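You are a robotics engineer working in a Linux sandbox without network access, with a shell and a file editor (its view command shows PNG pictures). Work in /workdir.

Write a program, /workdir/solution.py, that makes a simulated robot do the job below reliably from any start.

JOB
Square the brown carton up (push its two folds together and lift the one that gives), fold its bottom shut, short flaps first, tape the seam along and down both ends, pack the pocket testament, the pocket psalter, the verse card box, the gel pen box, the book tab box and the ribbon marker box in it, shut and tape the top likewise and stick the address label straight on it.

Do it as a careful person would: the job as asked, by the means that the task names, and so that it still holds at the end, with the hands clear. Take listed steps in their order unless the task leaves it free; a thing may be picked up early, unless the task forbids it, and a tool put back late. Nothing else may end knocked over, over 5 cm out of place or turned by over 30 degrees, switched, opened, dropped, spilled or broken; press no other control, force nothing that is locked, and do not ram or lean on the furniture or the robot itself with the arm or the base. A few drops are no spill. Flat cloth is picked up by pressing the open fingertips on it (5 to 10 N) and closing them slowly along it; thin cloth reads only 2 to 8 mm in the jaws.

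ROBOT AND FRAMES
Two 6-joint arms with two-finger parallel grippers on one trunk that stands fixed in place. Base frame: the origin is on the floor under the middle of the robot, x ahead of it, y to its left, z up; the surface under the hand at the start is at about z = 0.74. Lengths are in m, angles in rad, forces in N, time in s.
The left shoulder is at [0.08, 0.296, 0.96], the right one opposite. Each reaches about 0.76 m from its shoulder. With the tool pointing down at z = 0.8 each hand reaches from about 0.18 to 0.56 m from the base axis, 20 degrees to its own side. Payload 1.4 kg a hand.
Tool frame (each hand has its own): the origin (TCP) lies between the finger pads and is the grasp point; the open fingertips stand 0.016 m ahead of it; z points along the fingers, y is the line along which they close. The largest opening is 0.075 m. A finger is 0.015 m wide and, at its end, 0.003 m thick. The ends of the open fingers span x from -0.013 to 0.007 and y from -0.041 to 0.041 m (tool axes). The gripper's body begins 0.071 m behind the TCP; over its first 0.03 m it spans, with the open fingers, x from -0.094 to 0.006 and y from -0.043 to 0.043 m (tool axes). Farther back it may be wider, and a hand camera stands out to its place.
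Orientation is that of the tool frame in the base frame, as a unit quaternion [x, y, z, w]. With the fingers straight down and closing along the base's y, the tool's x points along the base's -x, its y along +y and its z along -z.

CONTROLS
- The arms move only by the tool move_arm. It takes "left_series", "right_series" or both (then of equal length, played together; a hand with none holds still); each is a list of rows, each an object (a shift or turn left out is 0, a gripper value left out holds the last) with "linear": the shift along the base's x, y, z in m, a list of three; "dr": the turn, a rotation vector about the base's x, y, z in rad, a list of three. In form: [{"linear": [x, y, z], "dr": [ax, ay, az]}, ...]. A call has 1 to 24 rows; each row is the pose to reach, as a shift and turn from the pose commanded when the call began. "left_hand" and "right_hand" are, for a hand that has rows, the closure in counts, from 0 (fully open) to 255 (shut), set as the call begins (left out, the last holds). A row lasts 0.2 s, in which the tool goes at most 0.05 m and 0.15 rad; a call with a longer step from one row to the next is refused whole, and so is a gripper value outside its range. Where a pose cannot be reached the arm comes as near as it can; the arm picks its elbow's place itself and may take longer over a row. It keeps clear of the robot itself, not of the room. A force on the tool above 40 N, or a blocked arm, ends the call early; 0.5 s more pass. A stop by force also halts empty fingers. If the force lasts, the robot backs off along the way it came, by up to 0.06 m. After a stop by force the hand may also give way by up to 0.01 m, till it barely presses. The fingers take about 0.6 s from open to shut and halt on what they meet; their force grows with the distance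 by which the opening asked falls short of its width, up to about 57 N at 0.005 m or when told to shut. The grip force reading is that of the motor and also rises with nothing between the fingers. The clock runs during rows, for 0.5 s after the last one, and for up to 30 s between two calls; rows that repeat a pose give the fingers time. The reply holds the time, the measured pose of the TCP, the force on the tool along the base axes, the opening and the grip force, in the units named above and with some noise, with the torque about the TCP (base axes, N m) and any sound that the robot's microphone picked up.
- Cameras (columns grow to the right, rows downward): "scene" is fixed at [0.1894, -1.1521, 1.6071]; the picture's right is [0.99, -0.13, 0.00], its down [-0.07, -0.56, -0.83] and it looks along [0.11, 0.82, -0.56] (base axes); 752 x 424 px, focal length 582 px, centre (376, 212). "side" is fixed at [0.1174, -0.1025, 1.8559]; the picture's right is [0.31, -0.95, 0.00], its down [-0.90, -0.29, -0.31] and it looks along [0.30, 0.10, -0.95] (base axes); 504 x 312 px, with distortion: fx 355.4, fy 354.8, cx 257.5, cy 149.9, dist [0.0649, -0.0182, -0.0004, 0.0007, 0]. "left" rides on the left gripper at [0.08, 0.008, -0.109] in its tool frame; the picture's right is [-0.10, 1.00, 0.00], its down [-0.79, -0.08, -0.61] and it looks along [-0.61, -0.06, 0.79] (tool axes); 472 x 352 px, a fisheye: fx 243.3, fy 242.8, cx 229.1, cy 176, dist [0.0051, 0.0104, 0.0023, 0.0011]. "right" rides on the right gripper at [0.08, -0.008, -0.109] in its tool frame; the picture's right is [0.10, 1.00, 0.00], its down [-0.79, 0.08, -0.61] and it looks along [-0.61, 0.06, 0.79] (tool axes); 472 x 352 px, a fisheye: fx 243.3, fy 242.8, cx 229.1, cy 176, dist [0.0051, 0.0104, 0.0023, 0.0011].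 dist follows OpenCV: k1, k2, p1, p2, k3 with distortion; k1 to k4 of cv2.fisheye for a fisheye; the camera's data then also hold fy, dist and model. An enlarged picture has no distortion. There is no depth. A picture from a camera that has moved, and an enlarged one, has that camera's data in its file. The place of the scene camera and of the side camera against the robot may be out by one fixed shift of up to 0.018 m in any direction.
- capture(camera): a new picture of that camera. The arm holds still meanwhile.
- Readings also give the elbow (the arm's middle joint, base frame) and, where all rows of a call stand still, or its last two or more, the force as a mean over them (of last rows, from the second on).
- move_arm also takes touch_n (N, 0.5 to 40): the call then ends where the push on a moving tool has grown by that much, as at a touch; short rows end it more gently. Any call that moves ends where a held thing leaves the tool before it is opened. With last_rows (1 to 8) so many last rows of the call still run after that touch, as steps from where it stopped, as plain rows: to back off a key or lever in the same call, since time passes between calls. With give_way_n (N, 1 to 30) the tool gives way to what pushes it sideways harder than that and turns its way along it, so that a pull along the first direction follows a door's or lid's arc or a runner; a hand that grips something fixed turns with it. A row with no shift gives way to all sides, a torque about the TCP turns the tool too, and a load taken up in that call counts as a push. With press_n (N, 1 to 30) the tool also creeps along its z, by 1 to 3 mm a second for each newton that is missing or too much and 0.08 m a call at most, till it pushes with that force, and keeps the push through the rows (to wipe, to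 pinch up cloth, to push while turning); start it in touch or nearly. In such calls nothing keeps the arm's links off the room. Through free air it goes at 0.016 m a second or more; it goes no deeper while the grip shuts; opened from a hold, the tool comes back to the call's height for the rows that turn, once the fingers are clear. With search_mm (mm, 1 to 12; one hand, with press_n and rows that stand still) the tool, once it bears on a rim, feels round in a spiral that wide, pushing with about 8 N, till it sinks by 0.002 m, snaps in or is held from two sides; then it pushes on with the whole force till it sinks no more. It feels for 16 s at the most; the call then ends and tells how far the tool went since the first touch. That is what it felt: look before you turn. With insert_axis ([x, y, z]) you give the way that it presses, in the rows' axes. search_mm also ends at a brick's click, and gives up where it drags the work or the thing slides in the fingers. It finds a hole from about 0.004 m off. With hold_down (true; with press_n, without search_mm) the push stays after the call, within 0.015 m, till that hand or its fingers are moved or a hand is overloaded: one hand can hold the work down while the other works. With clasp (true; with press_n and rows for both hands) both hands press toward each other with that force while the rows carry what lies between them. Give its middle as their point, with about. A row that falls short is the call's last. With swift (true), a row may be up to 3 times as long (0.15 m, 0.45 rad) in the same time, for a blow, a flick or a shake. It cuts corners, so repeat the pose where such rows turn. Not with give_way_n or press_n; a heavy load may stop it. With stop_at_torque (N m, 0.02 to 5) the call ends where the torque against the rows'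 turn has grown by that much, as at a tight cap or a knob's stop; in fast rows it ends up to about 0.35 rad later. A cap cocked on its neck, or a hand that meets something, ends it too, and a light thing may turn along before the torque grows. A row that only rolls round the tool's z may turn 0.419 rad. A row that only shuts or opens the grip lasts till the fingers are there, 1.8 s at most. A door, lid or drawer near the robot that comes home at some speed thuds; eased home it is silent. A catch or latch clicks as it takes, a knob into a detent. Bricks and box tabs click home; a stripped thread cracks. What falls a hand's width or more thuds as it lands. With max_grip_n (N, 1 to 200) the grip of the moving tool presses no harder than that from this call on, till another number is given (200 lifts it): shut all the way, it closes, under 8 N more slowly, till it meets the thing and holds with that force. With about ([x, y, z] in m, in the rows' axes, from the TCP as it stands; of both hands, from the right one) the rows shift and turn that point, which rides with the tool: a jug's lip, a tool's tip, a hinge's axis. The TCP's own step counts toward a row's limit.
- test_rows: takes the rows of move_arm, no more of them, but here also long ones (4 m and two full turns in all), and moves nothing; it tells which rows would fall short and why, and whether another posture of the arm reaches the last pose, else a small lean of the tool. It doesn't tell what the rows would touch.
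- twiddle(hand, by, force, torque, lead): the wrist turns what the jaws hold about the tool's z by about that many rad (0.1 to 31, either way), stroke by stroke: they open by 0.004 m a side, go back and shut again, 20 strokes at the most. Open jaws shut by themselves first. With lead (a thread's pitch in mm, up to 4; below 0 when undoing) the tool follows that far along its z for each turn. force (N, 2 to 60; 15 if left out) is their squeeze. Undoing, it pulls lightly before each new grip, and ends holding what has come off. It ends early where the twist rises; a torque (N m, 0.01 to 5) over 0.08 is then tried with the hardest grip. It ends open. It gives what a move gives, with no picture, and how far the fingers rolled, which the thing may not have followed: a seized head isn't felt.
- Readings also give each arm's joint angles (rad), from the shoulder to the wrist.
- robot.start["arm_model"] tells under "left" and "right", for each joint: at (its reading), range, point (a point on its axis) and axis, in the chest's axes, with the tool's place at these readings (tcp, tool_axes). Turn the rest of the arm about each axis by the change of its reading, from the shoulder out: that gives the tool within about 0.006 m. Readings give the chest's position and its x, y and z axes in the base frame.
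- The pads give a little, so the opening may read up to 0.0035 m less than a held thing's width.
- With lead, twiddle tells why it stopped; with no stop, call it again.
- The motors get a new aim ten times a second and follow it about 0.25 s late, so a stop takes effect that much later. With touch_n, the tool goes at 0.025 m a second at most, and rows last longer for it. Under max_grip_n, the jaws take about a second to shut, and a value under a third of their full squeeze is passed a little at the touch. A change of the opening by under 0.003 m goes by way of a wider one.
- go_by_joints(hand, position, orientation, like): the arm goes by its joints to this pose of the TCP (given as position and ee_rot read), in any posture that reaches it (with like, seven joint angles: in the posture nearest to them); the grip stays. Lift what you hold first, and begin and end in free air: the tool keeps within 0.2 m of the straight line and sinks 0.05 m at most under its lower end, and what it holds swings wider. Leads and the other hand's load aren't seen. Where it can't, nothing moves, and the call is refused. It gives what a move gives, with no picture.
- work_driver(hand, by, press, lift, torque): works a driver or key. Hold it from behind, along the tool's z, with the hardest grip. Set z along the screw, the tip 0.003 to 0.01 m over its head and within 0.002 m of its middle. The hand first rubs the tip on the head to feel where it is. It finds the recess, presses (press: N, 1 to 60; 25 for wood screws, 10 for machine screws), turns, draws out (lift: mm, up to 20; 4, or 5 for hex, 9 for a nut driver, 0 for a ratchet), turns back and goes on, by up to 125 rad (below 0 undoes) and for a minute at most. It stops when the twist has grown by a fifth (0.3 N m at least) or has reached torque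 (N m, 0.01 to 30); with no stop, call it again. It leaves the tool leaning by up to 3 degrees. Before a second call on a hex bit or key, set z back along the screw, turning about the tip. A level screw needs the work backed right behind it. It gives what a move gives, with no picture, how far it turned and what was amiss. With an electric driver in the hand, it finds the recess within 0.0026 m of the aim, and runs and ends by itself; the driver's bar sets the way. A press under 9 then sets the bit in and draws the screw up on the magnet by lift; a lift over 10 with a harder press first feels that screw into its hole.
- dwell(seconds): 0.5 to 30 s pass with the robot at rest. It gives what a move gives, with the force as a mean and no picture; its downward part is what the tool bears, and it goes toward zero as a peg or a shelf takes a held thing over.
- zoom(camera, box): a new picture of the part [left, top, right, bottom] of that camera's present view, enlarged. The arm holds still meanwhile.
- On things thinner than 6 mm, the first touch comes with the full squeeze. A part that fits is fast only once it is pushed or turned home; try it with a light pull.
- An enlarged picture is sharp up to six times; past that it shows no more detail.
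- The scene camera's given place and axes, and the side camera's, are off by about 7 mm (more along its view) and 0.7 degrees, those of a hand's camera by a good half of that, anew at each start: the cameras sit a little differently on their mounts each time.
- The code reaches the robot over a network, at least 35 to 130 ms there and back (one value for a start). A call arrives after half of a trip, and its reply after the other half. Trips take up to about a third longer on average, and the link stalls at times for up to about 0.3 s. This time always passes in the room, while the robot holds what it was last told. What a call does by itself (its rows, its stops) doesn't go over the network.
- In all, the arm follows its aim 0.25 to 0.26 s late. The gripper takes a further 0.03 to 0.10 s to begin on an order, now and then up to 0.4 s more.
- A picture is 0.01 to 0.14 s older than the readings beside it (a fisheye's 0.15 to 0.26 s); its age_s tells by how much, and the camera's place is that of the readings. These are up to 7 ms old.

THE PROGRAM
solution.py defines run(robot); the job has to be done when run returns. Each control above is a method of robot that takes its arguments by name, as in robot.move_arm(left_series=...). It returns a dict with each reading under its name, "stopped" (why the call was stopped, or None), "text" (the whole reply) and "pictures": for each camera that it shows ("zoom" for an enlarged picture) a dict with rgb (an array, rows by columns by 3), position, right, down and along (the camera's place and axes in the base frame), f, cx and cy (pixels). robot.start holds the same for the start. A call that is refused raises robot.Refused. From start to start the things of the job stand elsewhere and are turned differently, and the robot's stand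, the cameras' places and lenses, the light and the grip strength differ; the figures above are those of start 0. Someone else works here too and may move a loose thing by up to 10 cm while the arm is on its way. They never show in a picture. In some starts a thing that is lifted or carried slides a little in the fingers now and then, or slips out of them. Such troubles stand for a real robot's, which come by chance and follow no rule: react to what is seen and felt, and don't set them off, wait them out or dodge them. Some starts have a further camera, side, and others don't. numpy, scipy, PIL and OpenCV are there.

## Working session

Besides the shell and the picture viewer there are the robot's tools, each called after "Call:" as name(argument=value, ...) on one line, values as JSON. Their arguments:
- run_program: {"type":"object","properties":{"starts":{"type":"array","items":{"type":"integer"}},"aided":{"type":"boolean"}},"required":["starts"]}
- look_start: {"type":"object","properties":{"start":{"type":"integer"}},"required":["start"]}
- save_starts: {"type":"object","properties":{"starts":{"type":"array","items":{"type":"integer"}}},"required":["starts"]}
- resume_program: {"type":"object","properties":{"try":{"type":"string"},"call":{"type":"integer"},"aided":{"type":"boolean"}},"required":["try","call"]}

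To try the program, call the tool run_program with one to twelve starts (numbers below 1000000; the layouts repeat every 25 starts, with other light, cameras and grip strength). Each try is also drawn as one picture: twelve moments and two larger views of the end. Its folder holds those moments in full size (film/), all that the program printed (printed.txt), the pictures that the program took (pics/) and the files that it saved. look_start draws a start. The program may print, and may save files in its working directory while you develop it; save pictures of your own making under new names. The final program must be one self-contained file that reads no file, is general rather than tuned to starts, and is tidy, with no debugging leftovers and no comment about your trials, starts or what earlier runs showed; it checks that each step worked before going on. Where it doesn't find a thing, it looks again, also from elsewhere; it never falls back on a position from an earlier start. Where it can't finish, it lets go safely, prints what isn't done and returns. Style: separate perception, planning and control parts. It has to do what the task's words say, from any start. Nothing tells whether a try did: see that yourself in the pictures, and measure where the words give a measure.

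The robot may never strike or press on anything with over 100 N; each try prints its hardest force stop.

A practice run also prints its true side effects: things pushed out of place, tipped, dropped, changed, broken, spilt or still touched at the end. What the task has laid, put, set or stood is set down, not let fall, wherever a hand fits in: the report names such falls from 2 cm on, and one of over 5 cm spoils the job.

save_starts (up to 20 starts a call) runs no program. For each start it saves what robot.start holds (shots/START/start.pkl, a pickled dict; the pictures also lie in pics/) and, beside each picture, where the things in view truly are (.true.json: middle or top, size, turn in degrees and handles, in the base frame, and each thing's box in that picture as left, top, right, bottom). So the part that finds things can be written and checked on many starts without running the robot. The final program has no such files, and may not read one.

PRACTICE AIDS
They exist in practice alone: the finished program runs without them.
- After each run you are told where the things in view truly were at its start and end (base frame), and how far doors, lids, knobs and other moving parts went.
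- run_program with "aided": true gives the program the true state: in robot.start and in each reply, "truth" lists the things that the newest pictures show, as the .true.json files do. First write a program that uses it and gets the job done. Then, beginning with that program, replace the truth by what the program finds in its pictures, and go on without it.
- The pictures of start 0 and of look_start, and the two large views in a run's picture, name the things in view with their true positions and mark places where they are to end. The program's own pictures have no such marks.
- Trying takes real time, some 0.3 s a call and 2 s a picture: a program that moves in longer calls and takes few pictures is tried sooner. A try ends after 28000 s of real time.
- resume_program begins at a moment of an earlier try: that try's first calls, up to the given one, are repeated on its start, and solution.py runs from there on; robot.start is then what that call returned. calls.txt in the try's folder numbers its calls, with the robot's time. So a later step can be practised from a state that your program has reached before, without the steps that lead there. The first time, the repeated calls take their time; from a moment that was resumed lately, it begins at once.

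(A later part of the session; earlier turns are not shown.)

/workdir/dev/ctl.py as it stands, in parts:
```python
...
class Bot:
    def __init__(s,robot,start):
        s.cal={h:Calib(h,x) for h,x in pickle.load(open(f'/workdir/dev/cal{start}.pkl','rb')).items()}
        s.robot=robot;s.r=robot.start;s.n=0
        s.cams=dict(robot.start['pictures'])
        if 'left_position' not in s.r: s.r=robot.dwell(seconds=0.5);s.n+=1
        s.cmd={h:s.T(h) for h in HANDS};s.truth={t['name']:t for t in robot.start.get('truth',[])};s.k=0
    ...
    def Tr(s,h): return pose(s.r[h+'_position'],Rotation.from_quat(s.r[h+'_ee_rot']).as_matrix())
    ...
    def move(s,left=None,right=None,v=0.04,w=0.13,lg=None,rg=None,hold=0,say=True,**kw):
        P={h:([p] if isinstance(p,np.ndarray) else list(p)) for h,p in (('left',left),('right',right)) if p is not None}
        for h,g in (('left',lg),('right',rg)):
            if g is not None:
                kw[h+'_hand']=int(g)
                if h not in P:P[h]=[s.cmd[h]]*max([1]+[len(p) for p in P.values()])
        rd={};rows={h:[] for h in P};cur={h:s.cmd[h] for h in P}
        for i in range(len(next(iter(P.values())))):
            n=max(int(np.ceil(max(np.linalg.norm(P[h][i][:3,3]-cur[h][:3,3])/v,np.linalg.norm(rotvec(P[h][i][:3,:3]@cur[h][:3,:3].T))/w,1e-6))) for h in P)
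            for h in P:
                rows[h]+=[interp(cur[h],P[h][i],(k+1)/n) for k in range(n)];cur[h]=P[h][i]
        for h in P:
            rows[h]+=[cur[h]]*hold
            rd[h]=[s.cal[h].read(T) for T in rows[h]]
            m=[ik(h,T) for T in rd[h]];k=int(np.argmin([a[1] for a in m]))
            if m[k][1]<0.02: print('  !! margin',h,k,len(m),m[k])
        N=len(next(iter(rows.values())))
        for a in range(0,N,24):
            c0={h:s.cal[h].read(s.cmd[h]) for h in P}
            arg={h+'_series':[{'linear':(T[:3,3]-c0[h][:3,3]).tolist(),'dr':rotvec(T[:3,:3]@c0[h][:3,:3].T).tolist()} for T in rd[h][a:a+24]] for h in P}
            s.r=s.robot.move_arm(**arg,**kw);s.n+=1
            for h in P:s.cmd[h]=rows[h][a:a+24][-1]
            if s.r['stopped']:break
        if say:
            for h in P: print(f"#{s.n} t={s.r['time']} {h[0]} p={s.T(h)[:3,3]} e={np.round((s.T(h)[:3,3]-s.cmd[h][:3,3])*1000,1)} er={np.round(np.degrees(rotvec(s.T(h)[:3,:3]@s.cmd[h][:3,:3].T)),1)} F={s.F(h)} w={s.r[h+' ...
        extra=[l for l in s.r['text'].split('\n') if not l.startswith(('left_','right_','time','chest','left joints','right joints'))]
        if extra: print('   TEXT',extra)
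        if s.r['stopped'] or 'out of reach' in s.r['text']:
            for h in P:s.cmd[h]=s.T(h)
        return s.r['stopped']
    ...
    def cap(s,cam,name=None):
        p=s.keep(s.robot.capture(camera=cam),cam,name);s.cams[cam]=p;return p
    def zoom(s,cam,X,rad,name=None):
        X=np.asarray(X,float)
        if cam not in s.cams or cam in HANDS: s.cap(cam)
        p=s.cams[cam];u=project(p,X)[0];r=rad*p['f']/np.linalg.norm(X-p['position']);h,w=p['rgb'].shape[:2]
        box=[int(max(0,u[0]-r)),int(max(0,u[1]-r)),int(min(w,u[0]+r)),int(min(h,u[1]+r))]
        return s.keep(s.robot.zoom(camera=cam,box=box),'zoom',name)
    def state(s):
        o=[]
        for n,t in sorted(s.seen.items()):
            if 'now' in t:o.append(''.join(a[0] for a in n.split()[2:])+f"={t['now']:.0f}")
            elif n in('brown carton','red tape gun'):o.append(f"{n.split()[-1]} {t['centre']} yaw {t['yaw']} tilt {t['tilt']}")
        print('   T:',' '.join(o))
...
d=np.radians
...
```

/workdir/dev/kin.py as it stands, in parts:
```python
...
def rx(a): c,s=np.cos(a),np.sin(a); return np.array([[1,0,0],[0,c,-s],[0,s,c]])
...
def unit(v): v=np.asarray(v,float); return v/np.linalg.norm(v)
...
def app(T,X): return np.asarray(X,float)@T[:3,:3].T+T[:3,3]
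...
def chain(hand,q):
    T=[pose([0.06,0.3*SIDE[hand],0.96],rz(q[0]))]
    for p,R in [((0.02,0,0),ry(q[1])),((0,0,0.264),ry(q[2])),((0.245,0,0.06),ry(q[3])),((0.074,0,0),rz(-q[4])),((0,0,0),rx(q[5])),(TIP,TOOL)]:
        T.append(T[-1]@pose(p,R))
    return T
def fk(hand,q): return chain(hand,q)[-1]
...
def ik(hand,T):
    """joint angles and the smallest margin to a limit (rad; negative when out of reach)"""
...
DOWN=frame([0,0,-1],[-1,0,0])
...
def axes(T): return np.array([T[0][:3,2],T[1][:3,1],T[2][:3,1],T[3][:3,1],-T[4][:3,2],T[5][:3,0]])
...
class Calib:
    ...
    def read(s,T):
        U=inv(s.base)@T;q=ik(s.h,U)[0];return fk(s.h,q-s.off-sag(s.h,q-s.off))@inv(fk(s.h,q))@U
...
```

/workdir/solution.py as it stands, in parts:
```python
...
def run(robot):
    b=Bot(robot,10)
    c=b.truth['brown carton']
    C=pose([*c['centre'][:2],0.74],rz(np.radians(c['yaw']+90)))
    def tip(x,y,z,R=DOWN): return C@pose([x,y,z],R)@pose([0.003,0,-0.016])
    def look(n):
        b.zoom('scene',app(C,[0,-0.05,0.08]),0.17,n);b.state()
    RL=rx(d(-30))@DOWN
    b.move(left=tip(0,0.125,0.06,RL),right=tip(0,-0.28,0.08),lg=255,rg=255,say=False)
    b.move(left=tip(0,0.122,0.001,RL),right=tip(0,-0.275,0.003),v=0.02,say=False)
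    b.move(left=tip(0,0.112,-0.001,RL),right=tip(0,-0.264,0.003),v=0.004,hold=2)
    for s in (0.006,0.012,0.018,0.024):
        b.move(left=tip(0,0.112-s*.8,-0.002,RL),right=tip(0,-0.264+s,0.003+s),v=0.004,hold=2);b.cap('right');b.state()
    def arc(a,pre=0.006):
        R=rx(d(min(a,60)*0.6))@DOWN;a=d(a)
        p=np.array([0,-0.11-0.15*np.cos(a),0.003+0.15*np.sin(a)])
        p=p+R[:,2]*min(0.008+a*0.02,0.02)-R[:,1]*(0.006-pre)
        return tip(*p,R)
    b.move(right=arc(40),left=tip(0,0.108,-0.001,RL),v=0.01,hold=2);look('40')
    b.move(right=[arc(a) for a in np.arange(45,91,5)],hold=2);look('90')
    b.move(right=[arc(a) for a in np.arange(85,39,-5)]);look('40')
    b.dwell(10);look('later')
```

Call:
run_program(starts=[10], aided=true)

```text
start 10: the program ran to its end; ended at 30 s after 19 calls; force stops 0; side effects: none; picture: runs/009_start10/film.png
truly, at the start (base frame, m): brown carton middle [0.387, -0.009, 0.742], turned -100.0 degrees; pocket testament middle [0.304, 0.186, 0.752], turned -78.0 degrees; brown carton inside top [0.343, -0.001, 0.818], turned -100.0 degrees; pocket psalter middle [0.255, 0.299, 0.749], turned 80.0 degrees; verse card box middle [0.423, 0.167, 0.752], turned -91.0 degrees; gel pen box middle [0.547, 0.259, 0.751], turned -179.0 degrees; book tab box middle [0.431, 0.303, 0.75], turned -149.0 degrees; ribbon marker box middle [0.648, 0.311, 0.75], turned -68.0 degrees; address label middle [0.446, -0.493, 0.815], turned -92.0 degrees; brown carton back bottom flap middle [0.274, -0.142, 0.751], turned to 0.0 degrees (shut 90.0, open 0.0); brown carton front bottom flap middle [0.3, 0.006, 0.742], turned to 0.0 degrees (shut 90.0, open 0.0); brown carton left bottom flap middle [0.309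, 0.04, 0.748], turned to 0.0 degrees (shut 90.0, open 0.0); brown carton right bottom flap middle [0.272, -0.177, 0.744], turned to -0.0 degrees (shut 90.0, open 0.0); brown carton back wall middle [0.362, -0.157, 0.751], turned to 178.0 degrees (shut 90.0, open 0.0); brown carton left wall middle [0.393, 0.026, 0.748], turned to 2.0 degrees (shut 90.0, open 0.0); brown carton right wall middle [0.356, -0.192, 0.744], turned to 2.0 degrees (shut 90.0, open 0.0)
truly, at the end (base frame, m): brown carton middle [0.388, -0.005, 0.742], turned -100.0 degrees; pocket testament middle [0.304, 0.186, 0.752], turned -78.0 degrees; brown carton inside top [0.344, 0.003, 0.818], turned -100.0 degrees; pocket psalter middle [0.255, 0.299, 0.749], turned 80.0 degrees; verse card box middle [0.423, 0.167, 0.752], turned -91.0 degrees; gel pen box middle [0.547, 0.259, 0.751], turned -179.0 degrees; book tab box middle [0.431, 0.303, 0.75], turned -149.0 degrees; ribbon marker box middle [0.648, 0.311, 0.75], turned -68.0 degrees; address label middle [0.446, -0.493, 0.815], turned -92.0 degrees; brown carton left wall middle [0.394, 0.03, 0.748], turned to 2.0 degrees (shut 90.0, open 0.0); brown carton right wall middle [0.357, -0.187, 0.744], turned to 2.0 degrees (shut 90.0, open 0.0); brown carton back wall middle [0.363, -0.152, 0.751], turned to 178.0 degrees (shut 90.0, open 0.0); brown carton left bottom flap middle [0.31, 0.044, 0.748], turned to 0.0 degrees (shut 90.0, open 0.0); brown carton left top flap middle [0.478, 0.016, 0.748], turned to 0.0 degrees (shut 90.0, open 0.0); brown carton right bottom flap middle [0.273, -0.173, 0.744], turned to -0.0 degrees (shut 90.0, open 0.0); brown carton right top flap middle [0.44, -0.201, 0.744], turned to -0.0 degrees (shut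 90.0, open 0.0)
truly, parts that move: brown carton back bottom flap turns from 90 (shut) to 0 (open) degrees: 0 at the start, 0 to 0 on the way, 0 at the end; brown carton front bottom flap turns from 90 (shut) to 0 (open) degrees: 0 at the start, 0 to 0 on the way, 0 at the end; brown carton left bottom flap turns from 90 (shut) to 0 (open) degrees: 0 at the start, 0 to 0 on the way, 0 at the end; brown carton right bottom flap turns from 90 (shut) to 0 (open) degrees: -0 at the start, -0 to -0 on the way, -0 at the end; brown carton back wall turns from 90 (shut) to 0 (open) degrees: 178 at the start, 178 to 178 on the way, 178 at the end; brown carton left wall turns from 90 (shut) to 0 (open) degrees: 2 at the start, 2 to 2 on the way, 2 at the end; brown carton right wall turns from 90 (shut) to 0 (open) degrees: 2 at the start, 2 to 2 on the way, 2 at the end; brown carton left top flap turns from 90 (shut) to 0 (open) degrees: 0 at the start, 0 to 0 on the way, 0 at the end
#3 t=4.9 l p=[0.4059 0.1178 0.7553] e=[1.  8.1 2.5] er=[ 1.3  0.  -0.3] F=[ 4.1 10.4 10.8] w=0.0002
#3 t=4.9 r p=[ 0.3368 -0.2698  0.7592] e=[-1.4 -1.4  0.2] er=[-0.2 -0.6  0.3] F=[-3.7 -1.6  1.4] w=0.0002
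#4 t=6.5 l p=[0.4056 0.1172 0.7552] e=[ 1.5 12.2  3.3] er=[ 2.2 -0.1 -0.4] F=[ 6.7 12.5 15. ] w=0.0002
#4 t=6.5 r p=[ 0.3385 -0.2648  0.7638] e=[-0.8 -2.2 -1.2] er=[-0.3 -0.3  0.3] F=[-0.3  0.  -3.2] w=0.0002
   T: carton [0.387, -0.009, 0.742] yaw -100.0 tilt 0 bw=178 lbf=0 ltf=0 lw=2 rbf=-0 rtf=-0 rw=2
#6 t=8.1 l p=[0.405  0.116  0.7555] e=[ 1.8 15.8  3.6] er=[ 3.1 -0.3 -0.4] F=[ 4.8 15.1 17.5] w=0.0002
#6 t=8.1 r p=[ 0.3396 -0.2586  0.7694] e=[-0.7 -1.9 -1.6] er=[-0.3 -0.3  0.3] F=[ 0.1 -1.4 -1.5] w=0.0002
   T: carton [0.388, -0.005, 0.742] yaw -100.0 tilt 0 bw=178 lbf=0 ltf=0 lw=2 rbf=-0 rtf=-0 rw=2
#8 t=9.8 l p=[0.4045 0.1148 0.7551] e=[ 2.1 19.2  3.3] er=[ 3.9 -0.4 -0.5] F=[ 4.1 16.6 20.2] w=0.0002
#8 t=9.8 r p=[ 0.3402 -0.2518  0.7744] e=[-1.1 -1.  -2.6] er=[-0.2 -0.3  0.3] F=[ 0.2 -1.2 -3.6] w=0.0002
   T: carton [0.388, -0.005, 0.742] yaw -100.0 tilt 0 bw=178 lbf=0 ltf=0 lw=2 rbf=-0 rtf=-0 rw=2
#10 t=11.4 l p=[0.4042 0.1139 0.7551] e=[ 2.6 23.1  3.3] er=[ 4.9 -0.5 -0.7] F=[ 5.6 18.8 22.5] w=0.0002
#10 t=11.4 r p=[ 0.3421 -0.2453  0.7815] e=[-0.2 -0.4 -1.5] er=[-0.3 -0.1  0.3] F=[-0.9 -0.4 -0.1] w=0.0002
   T: carton [0.388, -0.005, 0.742] yaw -100.0 tilt 0 bw=178 lbf=0 ltf=0 lw=2 rbf=-0 rtf=-0 rw=2
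#12 t=13.6 l p=[0.4055 0.1165 0.7554] e=[ 1.3 10.8  2.6] er=[ 2.7 -0.2  0.3] F=[ 4.8  8.7 13.1] w=0.0002
#12 t=13.6 r p=[ 0.3457 -0.2289  0.8324] e=[ 0.4 -0.6 -3.4] er=[-0.2 -0.1 -0.4] F=[ 3.4  0.  -1.6] w=0.0002
   T: carton [0.388, -0.005, 0.742] yaw -100.0 tilt 0 bw=178 lbf=0 ltf=0 lw=2 rbf=-0 rtf=-0 rw=2
#14 t=16.7 r p=[ 0.3627 -0.1157  0.8908] e=[-2.7 -1.2  1.1] er=[0.3 0.2 0.2] F=[-1.7 -1.9 -0.7] w=0.0002
   T: carton [0.388, -0.005, 0.742] yaw -100.0 tilt 0 bw=178 fbf=0 ftf=0 lbf=0 ltf=0 lw=2 rw=2
#16 t=19.3 r p=[ 0.346  -0.2267  0.8372] e=[0.7 1.7 1.4] er=[ 0.2 -0.  -0.1] F=[-0.8  0.6  1.5] w=0.0002
   T: carton [0.388, -0.005, 0.742] yaw -100.0 tilt 0 bw=178 lbf=0 ltf=0 lw=2 rbf=-0 rtf=-0 rw=2
   T: carton [0.388, -0.005, 0.742] yaw -100.0 tilt 0 bw=178 lbf=0 ltf=0 lw=2 rbf=-0 rtf=-0 rw=2
```

```bash
cd /workdir; tools/v 2 500
```

```text
(no output)
```

View /workdir/view/a.png

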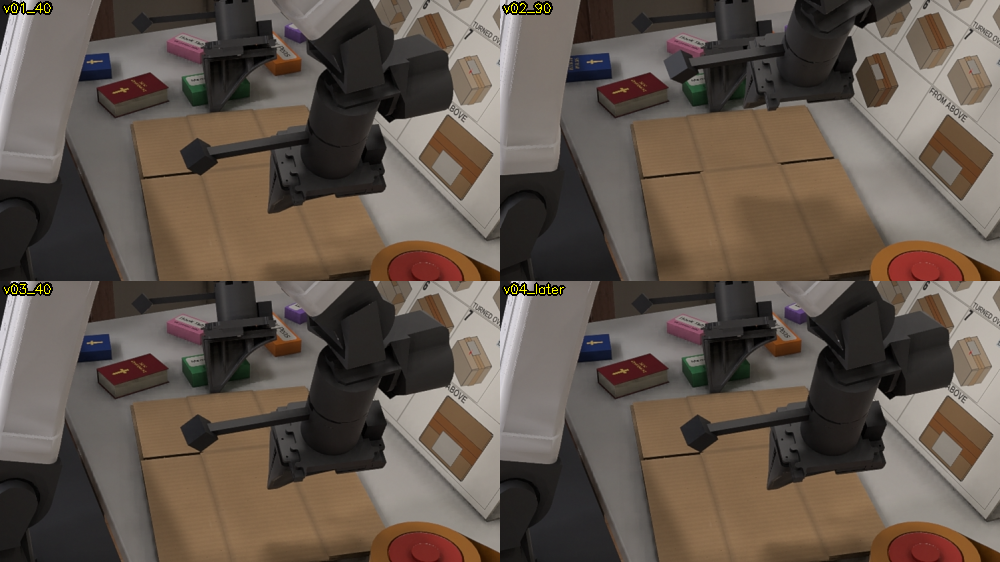

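```bash
cd /workdir; python3 - <<'E'
s=open('solution.py').read()
a=s.index("    b.move(left=tip(0,0.122");e=s.index("    def arc")
s=s[:a]+"""    b.move(left=tip(0,0.122,0.005,RL),right=tip(0,-0.275,0.004),v=0.02,say=False)
    b.move(left=tip(0,0.110,0.005,RL),right=tip(0,-0.262,0.004),v=0.004,hold=2)
    for s,z in ((0.006,0),(0.012,0.005),(0.018,0.015),(0.024,0.03)):
        b.move(left=tip(0,0.110-s*.6,0.005,RL),right=tip(0,-0.262+s,0.004+z),v=0.004,hold=2);b.cap('right');b.state()
"""+s[e:]
s=s.replace("tip(0,0.108,-0.001,RL)","tip(0,0.106,0.003,RL)")
open('solution.py','w').write(s)
E
```

```text
(no output)
```

Call:
run_program(starts=[10], aided=true)

```text
start 10: the program ran to its end; ended at 30 s after 19 calls; force stops 1, the hardest at 40 N; side effects: kit carton right is still touched; kit carton left is still touched; picture: runs/010_start10/film.png
truly, at the start (base frame, m): brown carton middle [0.387, -0.009, 0.742], turned -100.0 degrees; pocket testament middle [0.304, 0.186, 0.752], turned -78.0 degrees; brown carton inside top [0.343, -0.001, 0.818], turned -100.0 degrees; pocket psalter middle [0.255, 0.299, 0.749], turned 80.0 degrees; verse card box middle [0.423, 0.167, 0.752], turned -91.0 degrees; gel pen box middle [0.547, 0.259, 0.751], turned -179.0 degrees; book tab box middle [0.431, 0.303, 0.75], turned -149.0 degrees; ribbon marker box middle [0.648, 0.311, 0.75], turned -68.0 degrees; address label middle [0.446, -0.493, 0.815], turned -92.0 degrees; brown carton back bottom flap middle [0.274, -0.142, 0.751], turned to 0.0 degrees (shut 90.0, open 0.0); brown carton front bottom flap middle [0.3, 0.006, 0.742], turned to 0.0 degrees (shut 90.0, open 0.0); brown carton left bottom flap middle [0.309,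 0.04, 0.748], turned to 0.0 degrees (shut 90.0, open 0.0); brown carton right bottom flap middle [0.272, -0.177, 0.744], turned to -0.0 degrees (shut 90.0, open 0.0); brown carton back wall middle [0.362, -0.157, 0.751], turned to 178.0 degrees (shut 90.0, open 0.0); brown carton left wall middle [0.393, 0.026, 0.748], turned to 2.0 degrees (shut 90.0, open 0.0); brown carton right wall middle [0.356, -0.192, 0.744], turned to 2.0 degrees (shut 90.0, open 0.0)
truly, at the end (base frame, m): brown carton middle [0.39, 0.005, 0.742], turned -99.0 degrees; pocket testament middle [0.304, 0.186, 0.752], turned -78.0 degrees; brown carton inside top [0.346, 0.012, 0.818], turned -99.0 degrees; pocket psalter middle [0.255, 0.299, 0.749], turned 80.0 degrees; verse card box middle [0.423, 0.167, 0.752], turned -91.0 degrees; gel pen box middle [0.547, 0.259, 0.751], turned -179.0 degrees; book tab box middle [0.431, 0.303, 0.75], turned -149.0 degrees; ribbon marker box middle [0.648, 0.311, 0.75], turned -68.0 degrees; address label middle [0.446, -0.493, 0.815], turned -92.0 degrees; brown carton left wall middle [0.398, 0.059, 0.794], turned to 40.9 degrees (shut 90.0, open 0.0); brown carton right wall middle [0.363, -0.16, 0.791], turned to 40.9 degrees (shut 90.0, open 0.0); brown carton left bottom flap middle [0.315, 0.073, 0.794], turned to 0.0 degrees (shut 90.0, open 0.0); brown carton right bottom flap middle [0.28, -0.147, 0.791], turned to 0.0 degrees (shut 90.0, open 0.0); brown carton back wall middle [0.372, -0.106, 0.844], turned to 139.1 degrees (shut 90.0, open 0.0); brown carton left top flap middle [0.482, 0.046, 0.794], turned to 0.0 degrees (shut 90.0, open 0.0); brown carton right top flap middle [0.447, -0.174, 0.791], turned to -0.0 degrees (shut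 90.0, open 0.0)
truly, parts that move: brown carton back bottom flap turns from 90 (shut) to 0 (open) degrees: 0 at the start, 0 to 0 on the way, 0 at the end; brown carton front bottom flap turns from 90 (shut) to 0 (open) degrees: 0 at the start, 0 to 0 on the way, 0 at the end; brown carton left bottom flap turns from 90 (shut) to 0 (open) degrees: 0 at the start, 0 to 0 on the way, 0 at the end; brown carton right bottom flap turns from 90 (shut) to 0 (open) degrees: -0 at the start, -0 to -0 on the way, 0 at the end; brown carton back wall turns from 90 (shut) to 0 (open) degrees: 178 at the start, 137.5 to 178 on the way, 139.1 at the end; brown carton left wall turns from 90 (shut) to 0 (open) degrees: 2 at the start, 2 to 42.5 on the way, 40.9 at the end; brown carton right wall turns from 90 (shut) to 0 (open) degrees: 2 at the start, 2 to 42.5 on the way, 40.9 at the end; brown carton left top flap turns from 90 (shut) to 0 (open) degrees: 0 at the start, 0 to 0 on the way, 0 at the end
[0.4038 0.1085 0.7587] e=[-0.8  0.8 -0.2] er=[ 0.3  0.1 -0.5] F=[-1.8  1.8  1.2] w=0.0002
#3 t=5.1 r p=[ 0.338  -0.2682  0.7606] e=[-0.5 -1.7  0.6] er=[-0.2 -0.6  0.3] F=[-2.4 -1.5  1.3] w=0.0002
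#4 t=6.5 l p=[0.4039 0.1074 0.7585] e=[ 0.   3.2 -0.3] er=[ 0.6  0.1 -0.6] F=[-3.8  4.4  1.6] w=0.0002
#4 t=6.5 r p=[ 0.338  -0.2652  0.7601] e=[-1.6 -4.7  0.1] er=[-0.8  0.   0.4] F=[-4.8 -1.6  0.6] w=0.0002
   T: carton [0.387, -0.01, 0.742] yaw -100.0 tilt 0 bw=178 lbf=0 ltf=0 lw=2 rbf=-0 rtf=-0 rw=2
#6 t=7.9 l p=[0.4032 0.1063 0.7584] e=[-0.   5.7 -0.4] er=[ 0.9 -0.2 -0.5] F=[6.2 4.3 2.2] w=0.0002
#6 t=7.9 r p=[ 0.3376 -0.2645  0.7633] e=[-3.  -9.8 -1.7] er=[-2.3  0.5  0.6] F=[ 2.5 -4.4 -3.1] w=0.0002
   T: carton [0.387, -0.01, 0.743] yaw -100.0 tilt 0 bw=178 lbf=0 ltf=0 lw=2 rbf=-0 rtf=-0 rw=2
#8 t=9.6 l p=[0.403  0.1057 0.758 ] e=[ 0.4  8.6 -0.9] er=[ 1.5 -0.2 -0.5] F=[2.8 7.3 4. ] w=0.0002
#8 t=9.6 r p=[ 0.3362 -0.2632  0.773 ] e=[ -5.5 -14.4  -2. ] er=[-3.9  0.9  1. ] F=[-0.8 -7.  -3.5] w=0.0002
   T: carton [0.386, -0.01, 0.745] yaw -100.0 tilt 2 bw=178 lbf=0 ltf=0 lw=2 rbf=-0 rtf=-0 rw=2
#10 t=11.6 l p=[0.4027 0.1053 0.7579] e=[ 0.7 11.8 -0.9] er=[ 2.1 -0.2 -0.5] F=[ 1.8 10.1  6.4] w=0.0002
#10 t=11.6 r p=[ 0.3352 -0.2613  0.7876] e=[ -7.5 -18.5  -2.4] er=[-5.1  1.4  1.2] F=[-0.7 -8.  -2.6] w=0.0002
   T: carton [0.386, -0.01, 0.75] yaw -100.0 tilt 4 bw=178 lbf=0 ltf=0 lw=2 rbf=-0 rtf=-0 rw=2
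#12 t=13.6 l p=[0.4035 0.1103 0.7573] e=[-0.3  6.5  0.4] er=[ 1.9  0.1 -0. ] F=[-0.2  6.3  7.6] w=0.0002
#12 t=13.6 r p=[ 0.339  -0.2565  0.8238] e=[ -6.3 -28.2 -12. ] er=[-9.4  1.1  0.8] F=[  2.1 -10.5  -0.1] w=0.0002
   T: carton [0.388, -0.005, 0.761] yaw -100.0 tilt 10 bw=178 lbf=0 ltf=0 lw=2 rbf=-0 rtf=-0 rw=2
#14 t=16.1 r p=[ 0.3465 -0.213   0.858 ] e=[-18.9 -98.5 -31.8] er=[-21.    1.2   0.7] F=[-3.5 -1.5  0.5] w=0.0002
   TEXT ['stops so far: 1, the hardest at 40 N', 'stopped in row 9 (right hand): the force on the tool passed its limit at 40 N (the readings are from after the stop); the commanded pose is now the measured one']
   T: carton [0.389, 0.005, 0.747] yaw -99.0 tilt 3 bw=138 lbf=0 ltf=0 lw=42 rbf=0 rtf=-0 rw=42
#16 t=19.1 r p=[ 0.347  -0.2212  0.8381] e=[1.7 7.1 2.4] er=[ 1.8 -0.4 -0.4] F=[0.3 0.4 2.7] w=0.0002
   TEXT ['stops so far: 1, the hardest at 40 N']
   T: carton [0.39, 0.005, 0.742] yaw -99.0 tilt 0 bw=139 lbf=0 ltf=0 lw=41 rbf=0 rtf=-0 rw=41
   T: carton [0.39, 0.005, 0.742] yaw -99.0 tilt 0 bw=139 lbf=0 ltf=0 lw=41 rbf=0 rtf=-0 rw=41
```

```bash
cd /workdir; python3 - <<'E'
s=open('dev/ctl.py').read()
s=s.replace("        if say:\n","        if not s.r['stopped']:\n            for h in P: s.log.append((h,ik(h,s.cal[h].read(s.cmd[h]))[0],ik(h,s.Tr(h))[0],s.F(h),np.array(s.r[h+'_ft_torque'])))\n            pickle.dump(s.log,open('log.pkl','wb'))\n        if say:\n")
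s=s.replace("s.robot=robot;","s.log=[];s.robot=robot;")
s=s.replace("'left joints',","'stops so','left joints',")
s+='''
KJ=np.array([80,80,80,10,10,10.])
def push(h,T,F,at=(-0.003,0,0.014)):
    q=ik(h,T)[0];Ts=chain(h,q);A=axes(Ts);p=app(T,at)
    tau=np.array([A[j]@np.cross(p-Ts[j][:3,3],F) for j in range(6)])
    return fk(h,q+tau/KJ)
'''
open('dev/ctl.py','w').write(s)
s=open('solution.py').read()
a=s.index("    for s,z in")
s=s[:a]+"""    def hold(z,F,tl):
        u=unit([0,np.sqrt(.37**2-z*z),-z]);Fw=C[:3,:3]@u*F
        return dict(left=push('left',tip(0,0.112,0.005,RL),-Fw),right=push('right',tip(0,0.11-u[1]*.374,0.004+z,rx(d(tl))@DOWN),Fw))
    b.move(**hold(0,6,0),v=0.006,hold=2,say=False)
    b.move(**hold(0.03,6,10),v=0.01,say=False)
    b.move(**hold(0.08,6,10),v=0.01,hold=2)
    for F in (12,18,22,26,30,34):
        st=b.move(**hold(0.08,F,10),v=0.01,w=0.05,hold=3);b.zoom('side',app(C,[0,-0.05,0.08]),0.2,'s');b.state()
        if st or max([t['now'] for n,t in b.seen.items() if n.endswith(('left wall','right wall'))]+[0])>5:break
    b.zoom('scene',app(C,[0,-0.05,0.08]),0.17,'e');b.state()
"""
open('solution.py','w').write(s)
E
```

```text
(no output)
```

Call:
run_program(starts=[10], aided=true)

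```text
start 10: the program ran to its end; ended at 16 s after 13 calls; force stops 0; side effects: kit carton is still touched; kit carton left is still touched; picture: runs/011_start10/film.png
truly, at the start (base frame, m): brown carton middle [0.387, -0.009, 0.742], turned -100.0 degrees; pocket testament middle [0.304, 0.186, 0.752], turned -78.0 degrees; brown carton inside top [0.343, -0.001, 0.818], turned -100.0 degrees; pocket psalter middle [0.255, 0.299, 0.749], turned 80.0 degrees; verse card box middle [0.423, 0.167, 0.752], turned -91.0 degrees; gel pen box middle [0.547, 0.259, 0.751], turned -179.0 degrees; book tab box middle [0.431, 0.303, 0.75], turned -149.0 degrees; ribbon marker box middle [0.648, 0.311, 0.75], turned -68.0 degrees; address label middle [0.446, -0.493, 0.815], turned -92.0 degrees; brown carton back bottom flap middle [0.274, -0.142, 0.751], turned to 0.0 degrees (shut 90.0, open 0.0); brown carton front bottom flap middle [0.3, 0.006, 0.742], turned to 0.0 degrees (shut 90.0, open 0.0); brown carton left bottom flap middle [0.309, 0.04, 0.748], turned to 0.0 degrees (shut 90.0, open 0.0); brown carton right bottom flap middle [0.272, -0.177, 0.744], turned to -0.0 degrees (shut 90.0, open 0.0); brown carton back wall middle [0.362, -0.157, 0.751], turned to 178.0 degrees (shut 90.0, open 0.0); brown carton left wall middle [0.393, 0.026, 0.748], turned to 2.0 degrees (shut 90.0, open 0.0); brown carton right wall middle [0.356, -0.192, 0.744], turned to 2.0 degrees (shut 90.0, open 0.0)
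truly, at the end (base frame, m): brown carton middle [0.375, -0.017, 0.742], turned -99.0 degrees; pocket testament middle [0.304, 0.186, 0.752], turned -78.0 degrees; brown carton inside top [0.331, -0.01, 0.819], turned -99.0 degrees; pocket psalter middle [0.255, 0.299, 0.749], turned 80.0 degrees; verse card box middle [0.423, 0.167, 0.752], turned -91.0 degrees; gel pen box middle [0.547, 0.259, 0.751], turned -179.0 degrees; book tab box middle [0.431, 0.303, 0.75], turned -149.0 degrees; ribbon marker box middle [0.648, 0.311, 0.75], turned -68.0 degrees; address label middle [0.446, -0.493, 0.815], turned -92.0 degrees; brown carton left wall middle [0.381, 0.018, 0.749], turned to 2.0 degrees (shut 90.0, open 0.0); brown carton right wall middle [0.346, -0.2, 0.744], turned to 2.0 degrees (shut 90.0, open 0.0); brown carton left bottom flap middle [0.297, 0.031, 0.749], turned to 0.1 degrees (shut 90.0, open 0.0); brown carton left top flap middle [0.465, 0.004, 0.749], turned to -0.0 degrees (shut 90.0, open 0.0); brown carton back wall middle [0.351, -0.165, 0.751], turned to 178.0 degrees (shut 90.0, open 0.0); brown carton right bottom flap middle [0.262, -0.186, 0.744], turned to -0.2 degrees (shut 90.0, open 0.0); brown carton right top flap middle [0.43, -0.213, 0.745], turned to 0.5 degrees (shut 90.0, open 0.0)
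truly, parts that move: brown carton back bottom flap turns from 90 (shut) to 0 (open) degrees: 0 at the start, 0 to 0 on the way, 0 at the end; brown carton front bottom flap turns from 90 (shut) to 0 (open) degrees: 0 at the start, -0.1 to 0 on the way, -0.1 at the end; brown carton left bottom flap turns from 90 (shut) to 0 (open) degrees: 0 at the start, 0 to 0.1 on the way, 0.1 at the end; brown carton right bottom flap turns from 90 (shut) to 0 (open) degrees: -0 at the start, -0.2 to -0 on the way, -0.2 at the end; brown carton back wall turns from 90 (shut) to 0 (open) degrees: 178 at the start, 178 to 178 on the way, 178 at the end; brown carton left wall turns from 90 (shut) to 0 (open) degrees: 2 at the start, 2 to 2 on the way, 2 at the end; brown carton right wall turns from 90 (shut) to 0 (open) degrees: 2 at the start, 2 to 2 on the way, 2 at the end; brown carton left top flap turns from 90 (shut) to 0 (open) degrees: 0 at the start, 0 to 0 on the way, -0 at the end
#3 t=5.3 l p=[0.4041 0.1088 0.7586] e=[-0.5  1.1 -0.3] er=[ 0.1  0.1 -0.4] F=[-0.8  1.4  0.9] w=0.0002
#3 t=5.3 r p=[ 0.338  -0.2678  0.7602] e=[-0.6 -1.4  0.2] er=[-0.3 -0.3  0.1] F=[-4.  -1.6  1.7] w=0.0002
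#6 t=10.6 l p=[0.402  0.1033 0.7604] e=[  1.9  18.6 -12.1] er=[ 5.7 -1.4 -0.4] F=[ 4.2  6.  -3.5] w=0.0002
#6 t=10.6 r p=[ 0.339  -0.2603  0.8366] e=[ -6.7 -20.   -6.4] er=[-5.9  0.9  0.7] F=[-1.  -8.3 -1.8] w=0.0002
#7 t=12.4 l p=[0.4001 0.1001 0.7605] e=[  6.2  39.1 -27.2] er=[12.1 -3.4 -0.7] F=[ 3.6 17.4 -6.4] w=0.0002
#7 t=12.4 r p=[ 0.3381 -0.2575  0.8371] e=[-12.9 -39.1 -11. ] er=[-12.    2.1   1.6] F=[ -4.7 -17.9   3.3] w=0.0002
   T: carton [0.385, -0.011, 0.765] yaw -100.0 tilt 12 bw=178 lbf=0 ltf=0 lw=2 rbf=-0 rtf=-0 rw=2
#9 t=14.2 l p=[0.398  0.0952 0.7621] e=[ 11.4  56.  -42.4] er=[18.1 -5.8 -0.3] F=[ 8.8 26.  -9.3] w=0.0002
#9 t=14.2 r p=[ 0.3363 -0.2577  0.8371] e=[-18.7 -60.7 -17.9] er=[-18.7   3.1   2.2] F=[ -1.7 -27.4   4. ] w=0.0002
   T: carton [0.383, -0.013, 0.765] yaw -100.0 tilt 12 bw=178 lbf=0 ltf=0 lw=2 rbf=-0 rtf=-0 rw=2
#11 t=15.9 l p=[0.3951 0.1022 0.7588] e=[ 14.1  76.7 -57.5] er=[25.  -8.1 -0.8] F=[ 2.7 -0.1 -1.9] w=0.0002
#11 t=15.9 r p=[ 0.3287 -0.2679  0.8364] e=[-28.4 -84.6 -24. ] er=[-26.5   4.7   4. ] F=[-0.5  0.  -0.5] w=0.0002
   TEXT ['stopped in row 5 (left hand): the arm was blocked; the commanded pose is now the measured one']
   T: carton [0.375, -0.016, 0.742] yaw -99.0 tilt 0 bw=178 lbf=0 ltf=-0 lw=2 rbf=-0 rtf=0 rw=2
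   T: carton [0.375, -0.017, 0.742] yaw -99.0 tilt 0 bw=178 lbf=0 ltf=-0 lw=2 rbf=-0 rtf=0 rw=2
```

```bash
cd /workdir/dev; cat > t6.py <<'E'
import pickle,sys,glob
from kin import *
np.set_printoptions(precision=2,suppress=True,linewidth=200)
A=[];B=[]
for f in sys.argv[1:]:
  for h,qc,q,F,M in pickle.load(open(f,'rb')):
    T=chain(h,q);ax=axes(T);tau=np.array([ax[j]@(np.cross(T[-1][:3,3]-T[j][:3,3],F)+M) for j in range(6)])
    A.append(q-qc);B.append(tau)
A=np.array(A);B=np.array(B);K=(A*B).sum(0)/(A*A).sum(0);print(K,(B-A*K).std(0),np.abs(B).max(0))
E
python3 t6.py ../runs/011*/log.pkl; ../tools/v 3 500
```

```text
[316.05  50.89  69.5    8.59  13.75  11.48] [0.61 0.92 1.11 0.79 0.16 0.06] [10.66  3.47  2.27  1.55  4.75  1.13]
```

```bash
cd /workdir; sed -i 's/KJ=np.array(\[80,80,80,10,10,10.\])/KJ=np.array([250,80,80,13,13.7,12.])/' dev/ctl.py; python3 - <<'E'
s=open('solution.py').read()
a=s.index("    b.move(left=tip(0,0.122")
s=s[:a]+"""    b.move(left=tip(0,0.117,0.008,RL),right=tip(0,-0.275,0.004),v=0.02,say=False)
    b.move(left=tip(0,0.117,-0.001,RL),v=0.004,hold=2)
    b.move(right=tip(0,-0.262,0.004),v=0.004,hold=2)
    def hold(z,F,tl):
        u=unit([0,np.sqrt(.37**2-z*z),-z]);Fw=C[:3,:3]@u*F
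        return dict(left=push('left',tip(0,0.117,-0.001,RL),-Fw),right=push('right',tip(0,0.114-u[1]*.374,0.004+z,rx(d(tl))@DOWN),Fw))
    b.move(**hold(0,6,0),v=0.006,hold=2,say=False)
    b.zoom('left',app(C,[0,0.11,0.0]),0.03,'l');b.zoom('right',app(C,[0,-0.26,0.0]),0.03,'r')
    b.move(**hold(0.03,6,-5),v=0.01,hold=2)
    for F in (10,15,20,25,30):
        st=b.move(**hold(0.03,F,-5),v=0.01,w=0.05,hold=3);b.cap('scene');b.state()
        if st or max([t['now'] for n,t in b.seen.items() if n.endswith(('left wall','right wall'))]+[0])>5:break
    b.zoom('left',app(C,[0,0.11,0.0]),0.03,'l');b.zoom('right',app(C,[0,-0.26,0.03]),0.03,'r')
"""
open('solution.py','w').write(s)
E
```

```text
(no output)
```

Call:
run_program(starts=[10], aided=true)

```text
start 10: the program ran to its end; ended at 15 s after 20 calls; force stops 0; side effects: kit carton is still touched; kit carton back is still touched; picture: runs/012_start10/film.png
truly, at the start (base frame, m): brown carton middle [0.387, -0.009, 0.742], turned -100.0 degrees; pocket testament middle [0.304, 0.186, 0.752], turned -78.0 degrees; brown carton inside top [0.343, -0.001, 0.818], turned -100.0 degrees; pocket psalter middle [0.255, 0.299, 0.749], turned 80.0 degrees; verse card box middle [0.423, 0.167, 0.752], turned -91.0 degrees; gel pen box middle [0.547, 0.259, 0.751], turned -179.0 degrees; book tab box middle [0.431, 0.303, 0.75], turned -149.0 degrees; ribbon marker box middle [0.648, 0.311, 0.75], turned -68.0 degrees; address label middle [0.446, -0.493, 0.815], turned -92.0 degrees; brown carton back bottom flap middle [0.274, -0.142, 0.751], turned to 0.0 degrees (shut 90.0, open 0.0); brown carton front bottom flap middle [0.3, 0.006, 0.742], turned to 0.0 degrees (shut 90.0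, open 0.0); brown carton left bottom flap middle [0.309, 0.04, 0.748], turned to 0.0 degrees (shut 90.0, open 0.0); brown carton right bottom flap middle [0.272, -0.177, 0.744], turned to -0.0 degrees (shut 90.0, open 0.0); brown carton back wall middle [0.362, -0.157, 0.751], turned to 178.0 degrees (shut 90.0, open 0.0); brown carton left wall middle [0.393, 0.026, 0.748], turned to 2.0 degrees (shut 90.0, open 0.0); brown carton right wall middle [0.356, -0.192, 0.744], turned to 2.0 degrees (shut 90.0, open 0.0)
truly, at the end (base frame, m): brown carton middle [0.394, -0.006, 0.742], turned -99.0 degrees; pocket testament middle [0.304, 0.186, 0.752], turned -78.0 degrees; brown carton inside top [0.35, 0.0, 0.819], turned -99.0 degrees; pocket psalter middle [0.255, 0.299, 0.749], turned 80.0 degrees; verse card box middle [0.423, 0.167, 0.752], turned -91.0 degrees; gel pen box middle [0.547, 0.259, 0.751], turned -179.0 degrees; book tab box middle [0.431, 0.303, 0.75], turned -149.0 degrees; ribbon marker box middle [0.648, 0.311, 0.75], turned -68.0 degrees; address label middle [0.446, -0.493, 0.815], turned -92.0 degrees; brown carton right wall middle [0.366, -0.188, 0.761], turned to 14.9 degrees (shut 90.0, open 0.0); brown carton left wall middle [0.4, 0.031, 0.766], turned to 14.9 degrees (shut 90.0, open 0.0); brown carton back wall middle [0.372, -0.15, 0.784], turned to 165.1 degrees (shut 90.0, open 0.0); brown carton left bottom flap middle [0.316, 0.044, 0.766], turned to 0.0 degrees (shut 90.0, open 0.0); brown carton right bottom flap middle [0.282, -0.174, 0.761], turned to -0.0 degrees (shut 90.0, open 0.0); brown carton right top flap middle [0.45, -0.2, 0.761], turned to -0.0 degrees (shut 90.0, open 0.0); brown carton left top flap middle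 [0.484, 0.018, 0.766], turned to 0.0 degrees (shut 90.0, open 0.0)
truly, parts that move: brown carton back bottom flap turns from 90 (shut) to 0 (open) degrees: 0 at the start, 0 to 0 on the way, 0 at the end; brown carton front bottom flap turns from 90 (shut) to 0 (open) degrees: 0 at the start, 0 to 0 on the way, 0 at the end; brown carton left bottom flap turns from 90 (shut) to 0 (open) degrees: 0 at the start, 0 to 0 on the way, 0 at the end; brown carton right bottom flap turns from 90 (shut) to 0 (open) degrees: -0 at the start, -0 to -0 on the way, -0 at the end; brown carton back wall turns from 90 (shut) to 0 (open) degrees: 178 at the start, 165.1 to 178 on the way, 165.1 at the end; brown carton left wall turns from 90 (shut) to 0 (open) degrees: 2 at the start, 2 to 14.9 on the way, 14.9 at the end; brown carton right wall turns from 90 (shut) to 0 (open) degrees: 2 at the start, 2 to 14.9 on the way, 14.9 at the end; brown carton left top flap turns from 90 (shut) to 0 (open) degrees: 0 at the start, 0 to 0 on the way, 0 at the end
#3 t=4.9 l p=[0.406  0.1152 0.7554] e=[0.2 0.6 2.5] er=[ 0.1  0.1 -0.3] F=[-0.9  2.1  6.2] w=0.0002
#4 t=6.7 r p=[ 0.3375 -0.2685  0.7602] e=[-1.  -2.1  0.2] er=[-0.2 -0.6  0.3] F=[-1.5 -1.1 -0.1] w=0.0002
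#10 t=10.3 l p=[0.4057 0.1103 0.7566] e=[ 0.9  9.9 -4.9] er=[ 2.8 -0.4 -0.1] F=[ 3.9  4.  -0.1] w=0.0002
#10 t=10.3 r p=[ 0.3443 -0.2593  0.7889] e=[ -6.  -14.3  -1.9] er=[-3.4  1.2  1.1] F=[-0.7 -5.6 -3. ] w=0.0002
#11 t=11.8 l p=[0.4062 0.1098 0.757 ] e=[  2.2  18.3 -10.7] er=[ 5.3 -1.2 -0.6] F=[-0.2  8.5 -0.7] w=0.0002
#11 t=11.8 r p=[ 0.3461 -0.2579  0.7905] e=[-11.4 -24.2  -1.8] er=[-6.7  2.2  1.7] F=[ -0.1 -10.   -2.3] w=0.0002
   T: carton [0.389, -0.006, 0.75] yaw -99.0 tilt 5 bw=178 lbf=0 ltf=0 lw=2 rbf=-0 rtf=-0 rw=2
#13 t=13.5 l p=[0.4078 0.1088 0.7576] e=[  5.   28.4 -18.3] er=[ 8.7 -2.3 -0.5] F=[ 7.8 13.8 -2.2] w=0.0002
#13 t=13.5 r p=[ 0.3496 -0.2559  0.7932] e=[-16.7 -36.4  -2. ] er=[-10.2   3.4   2.3] F=[ -6.  -15.1   1.6] w=0.0002
   T: carton [0.391, -0.005, 0.751] yaw -99.0 tilt 5 bw=178 lbf=0 ltf=0 lw=2 rbf=-0 rtf=-0 rw=2
#15 t=15.1 l p=[0.4097 0.1064 0.7592] e=[  8.3  36.4 -25.4] er=[11.8 -3.7 -0.5] F=[ 2.5 17.3 -0.3] w=0.0002
#15 t=15.1 r p=[ 0.352  -0.2532  0.7933] e=[-22.6 -47.8  -6. ] er=[-14.    4.2   2.6] F=[ -3.6 -18.6   0.3] w=0.0002
   T: carton [0.394, -0.006, 0.742] yaw -99.0 tilt 0 bw=165 lbf=0 ltf=0 lw=15 rbf=-0 rtf=-0 rw=15
```

```bash
cd /workdir; tools/v 4 380
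```

```text
(no output)
```

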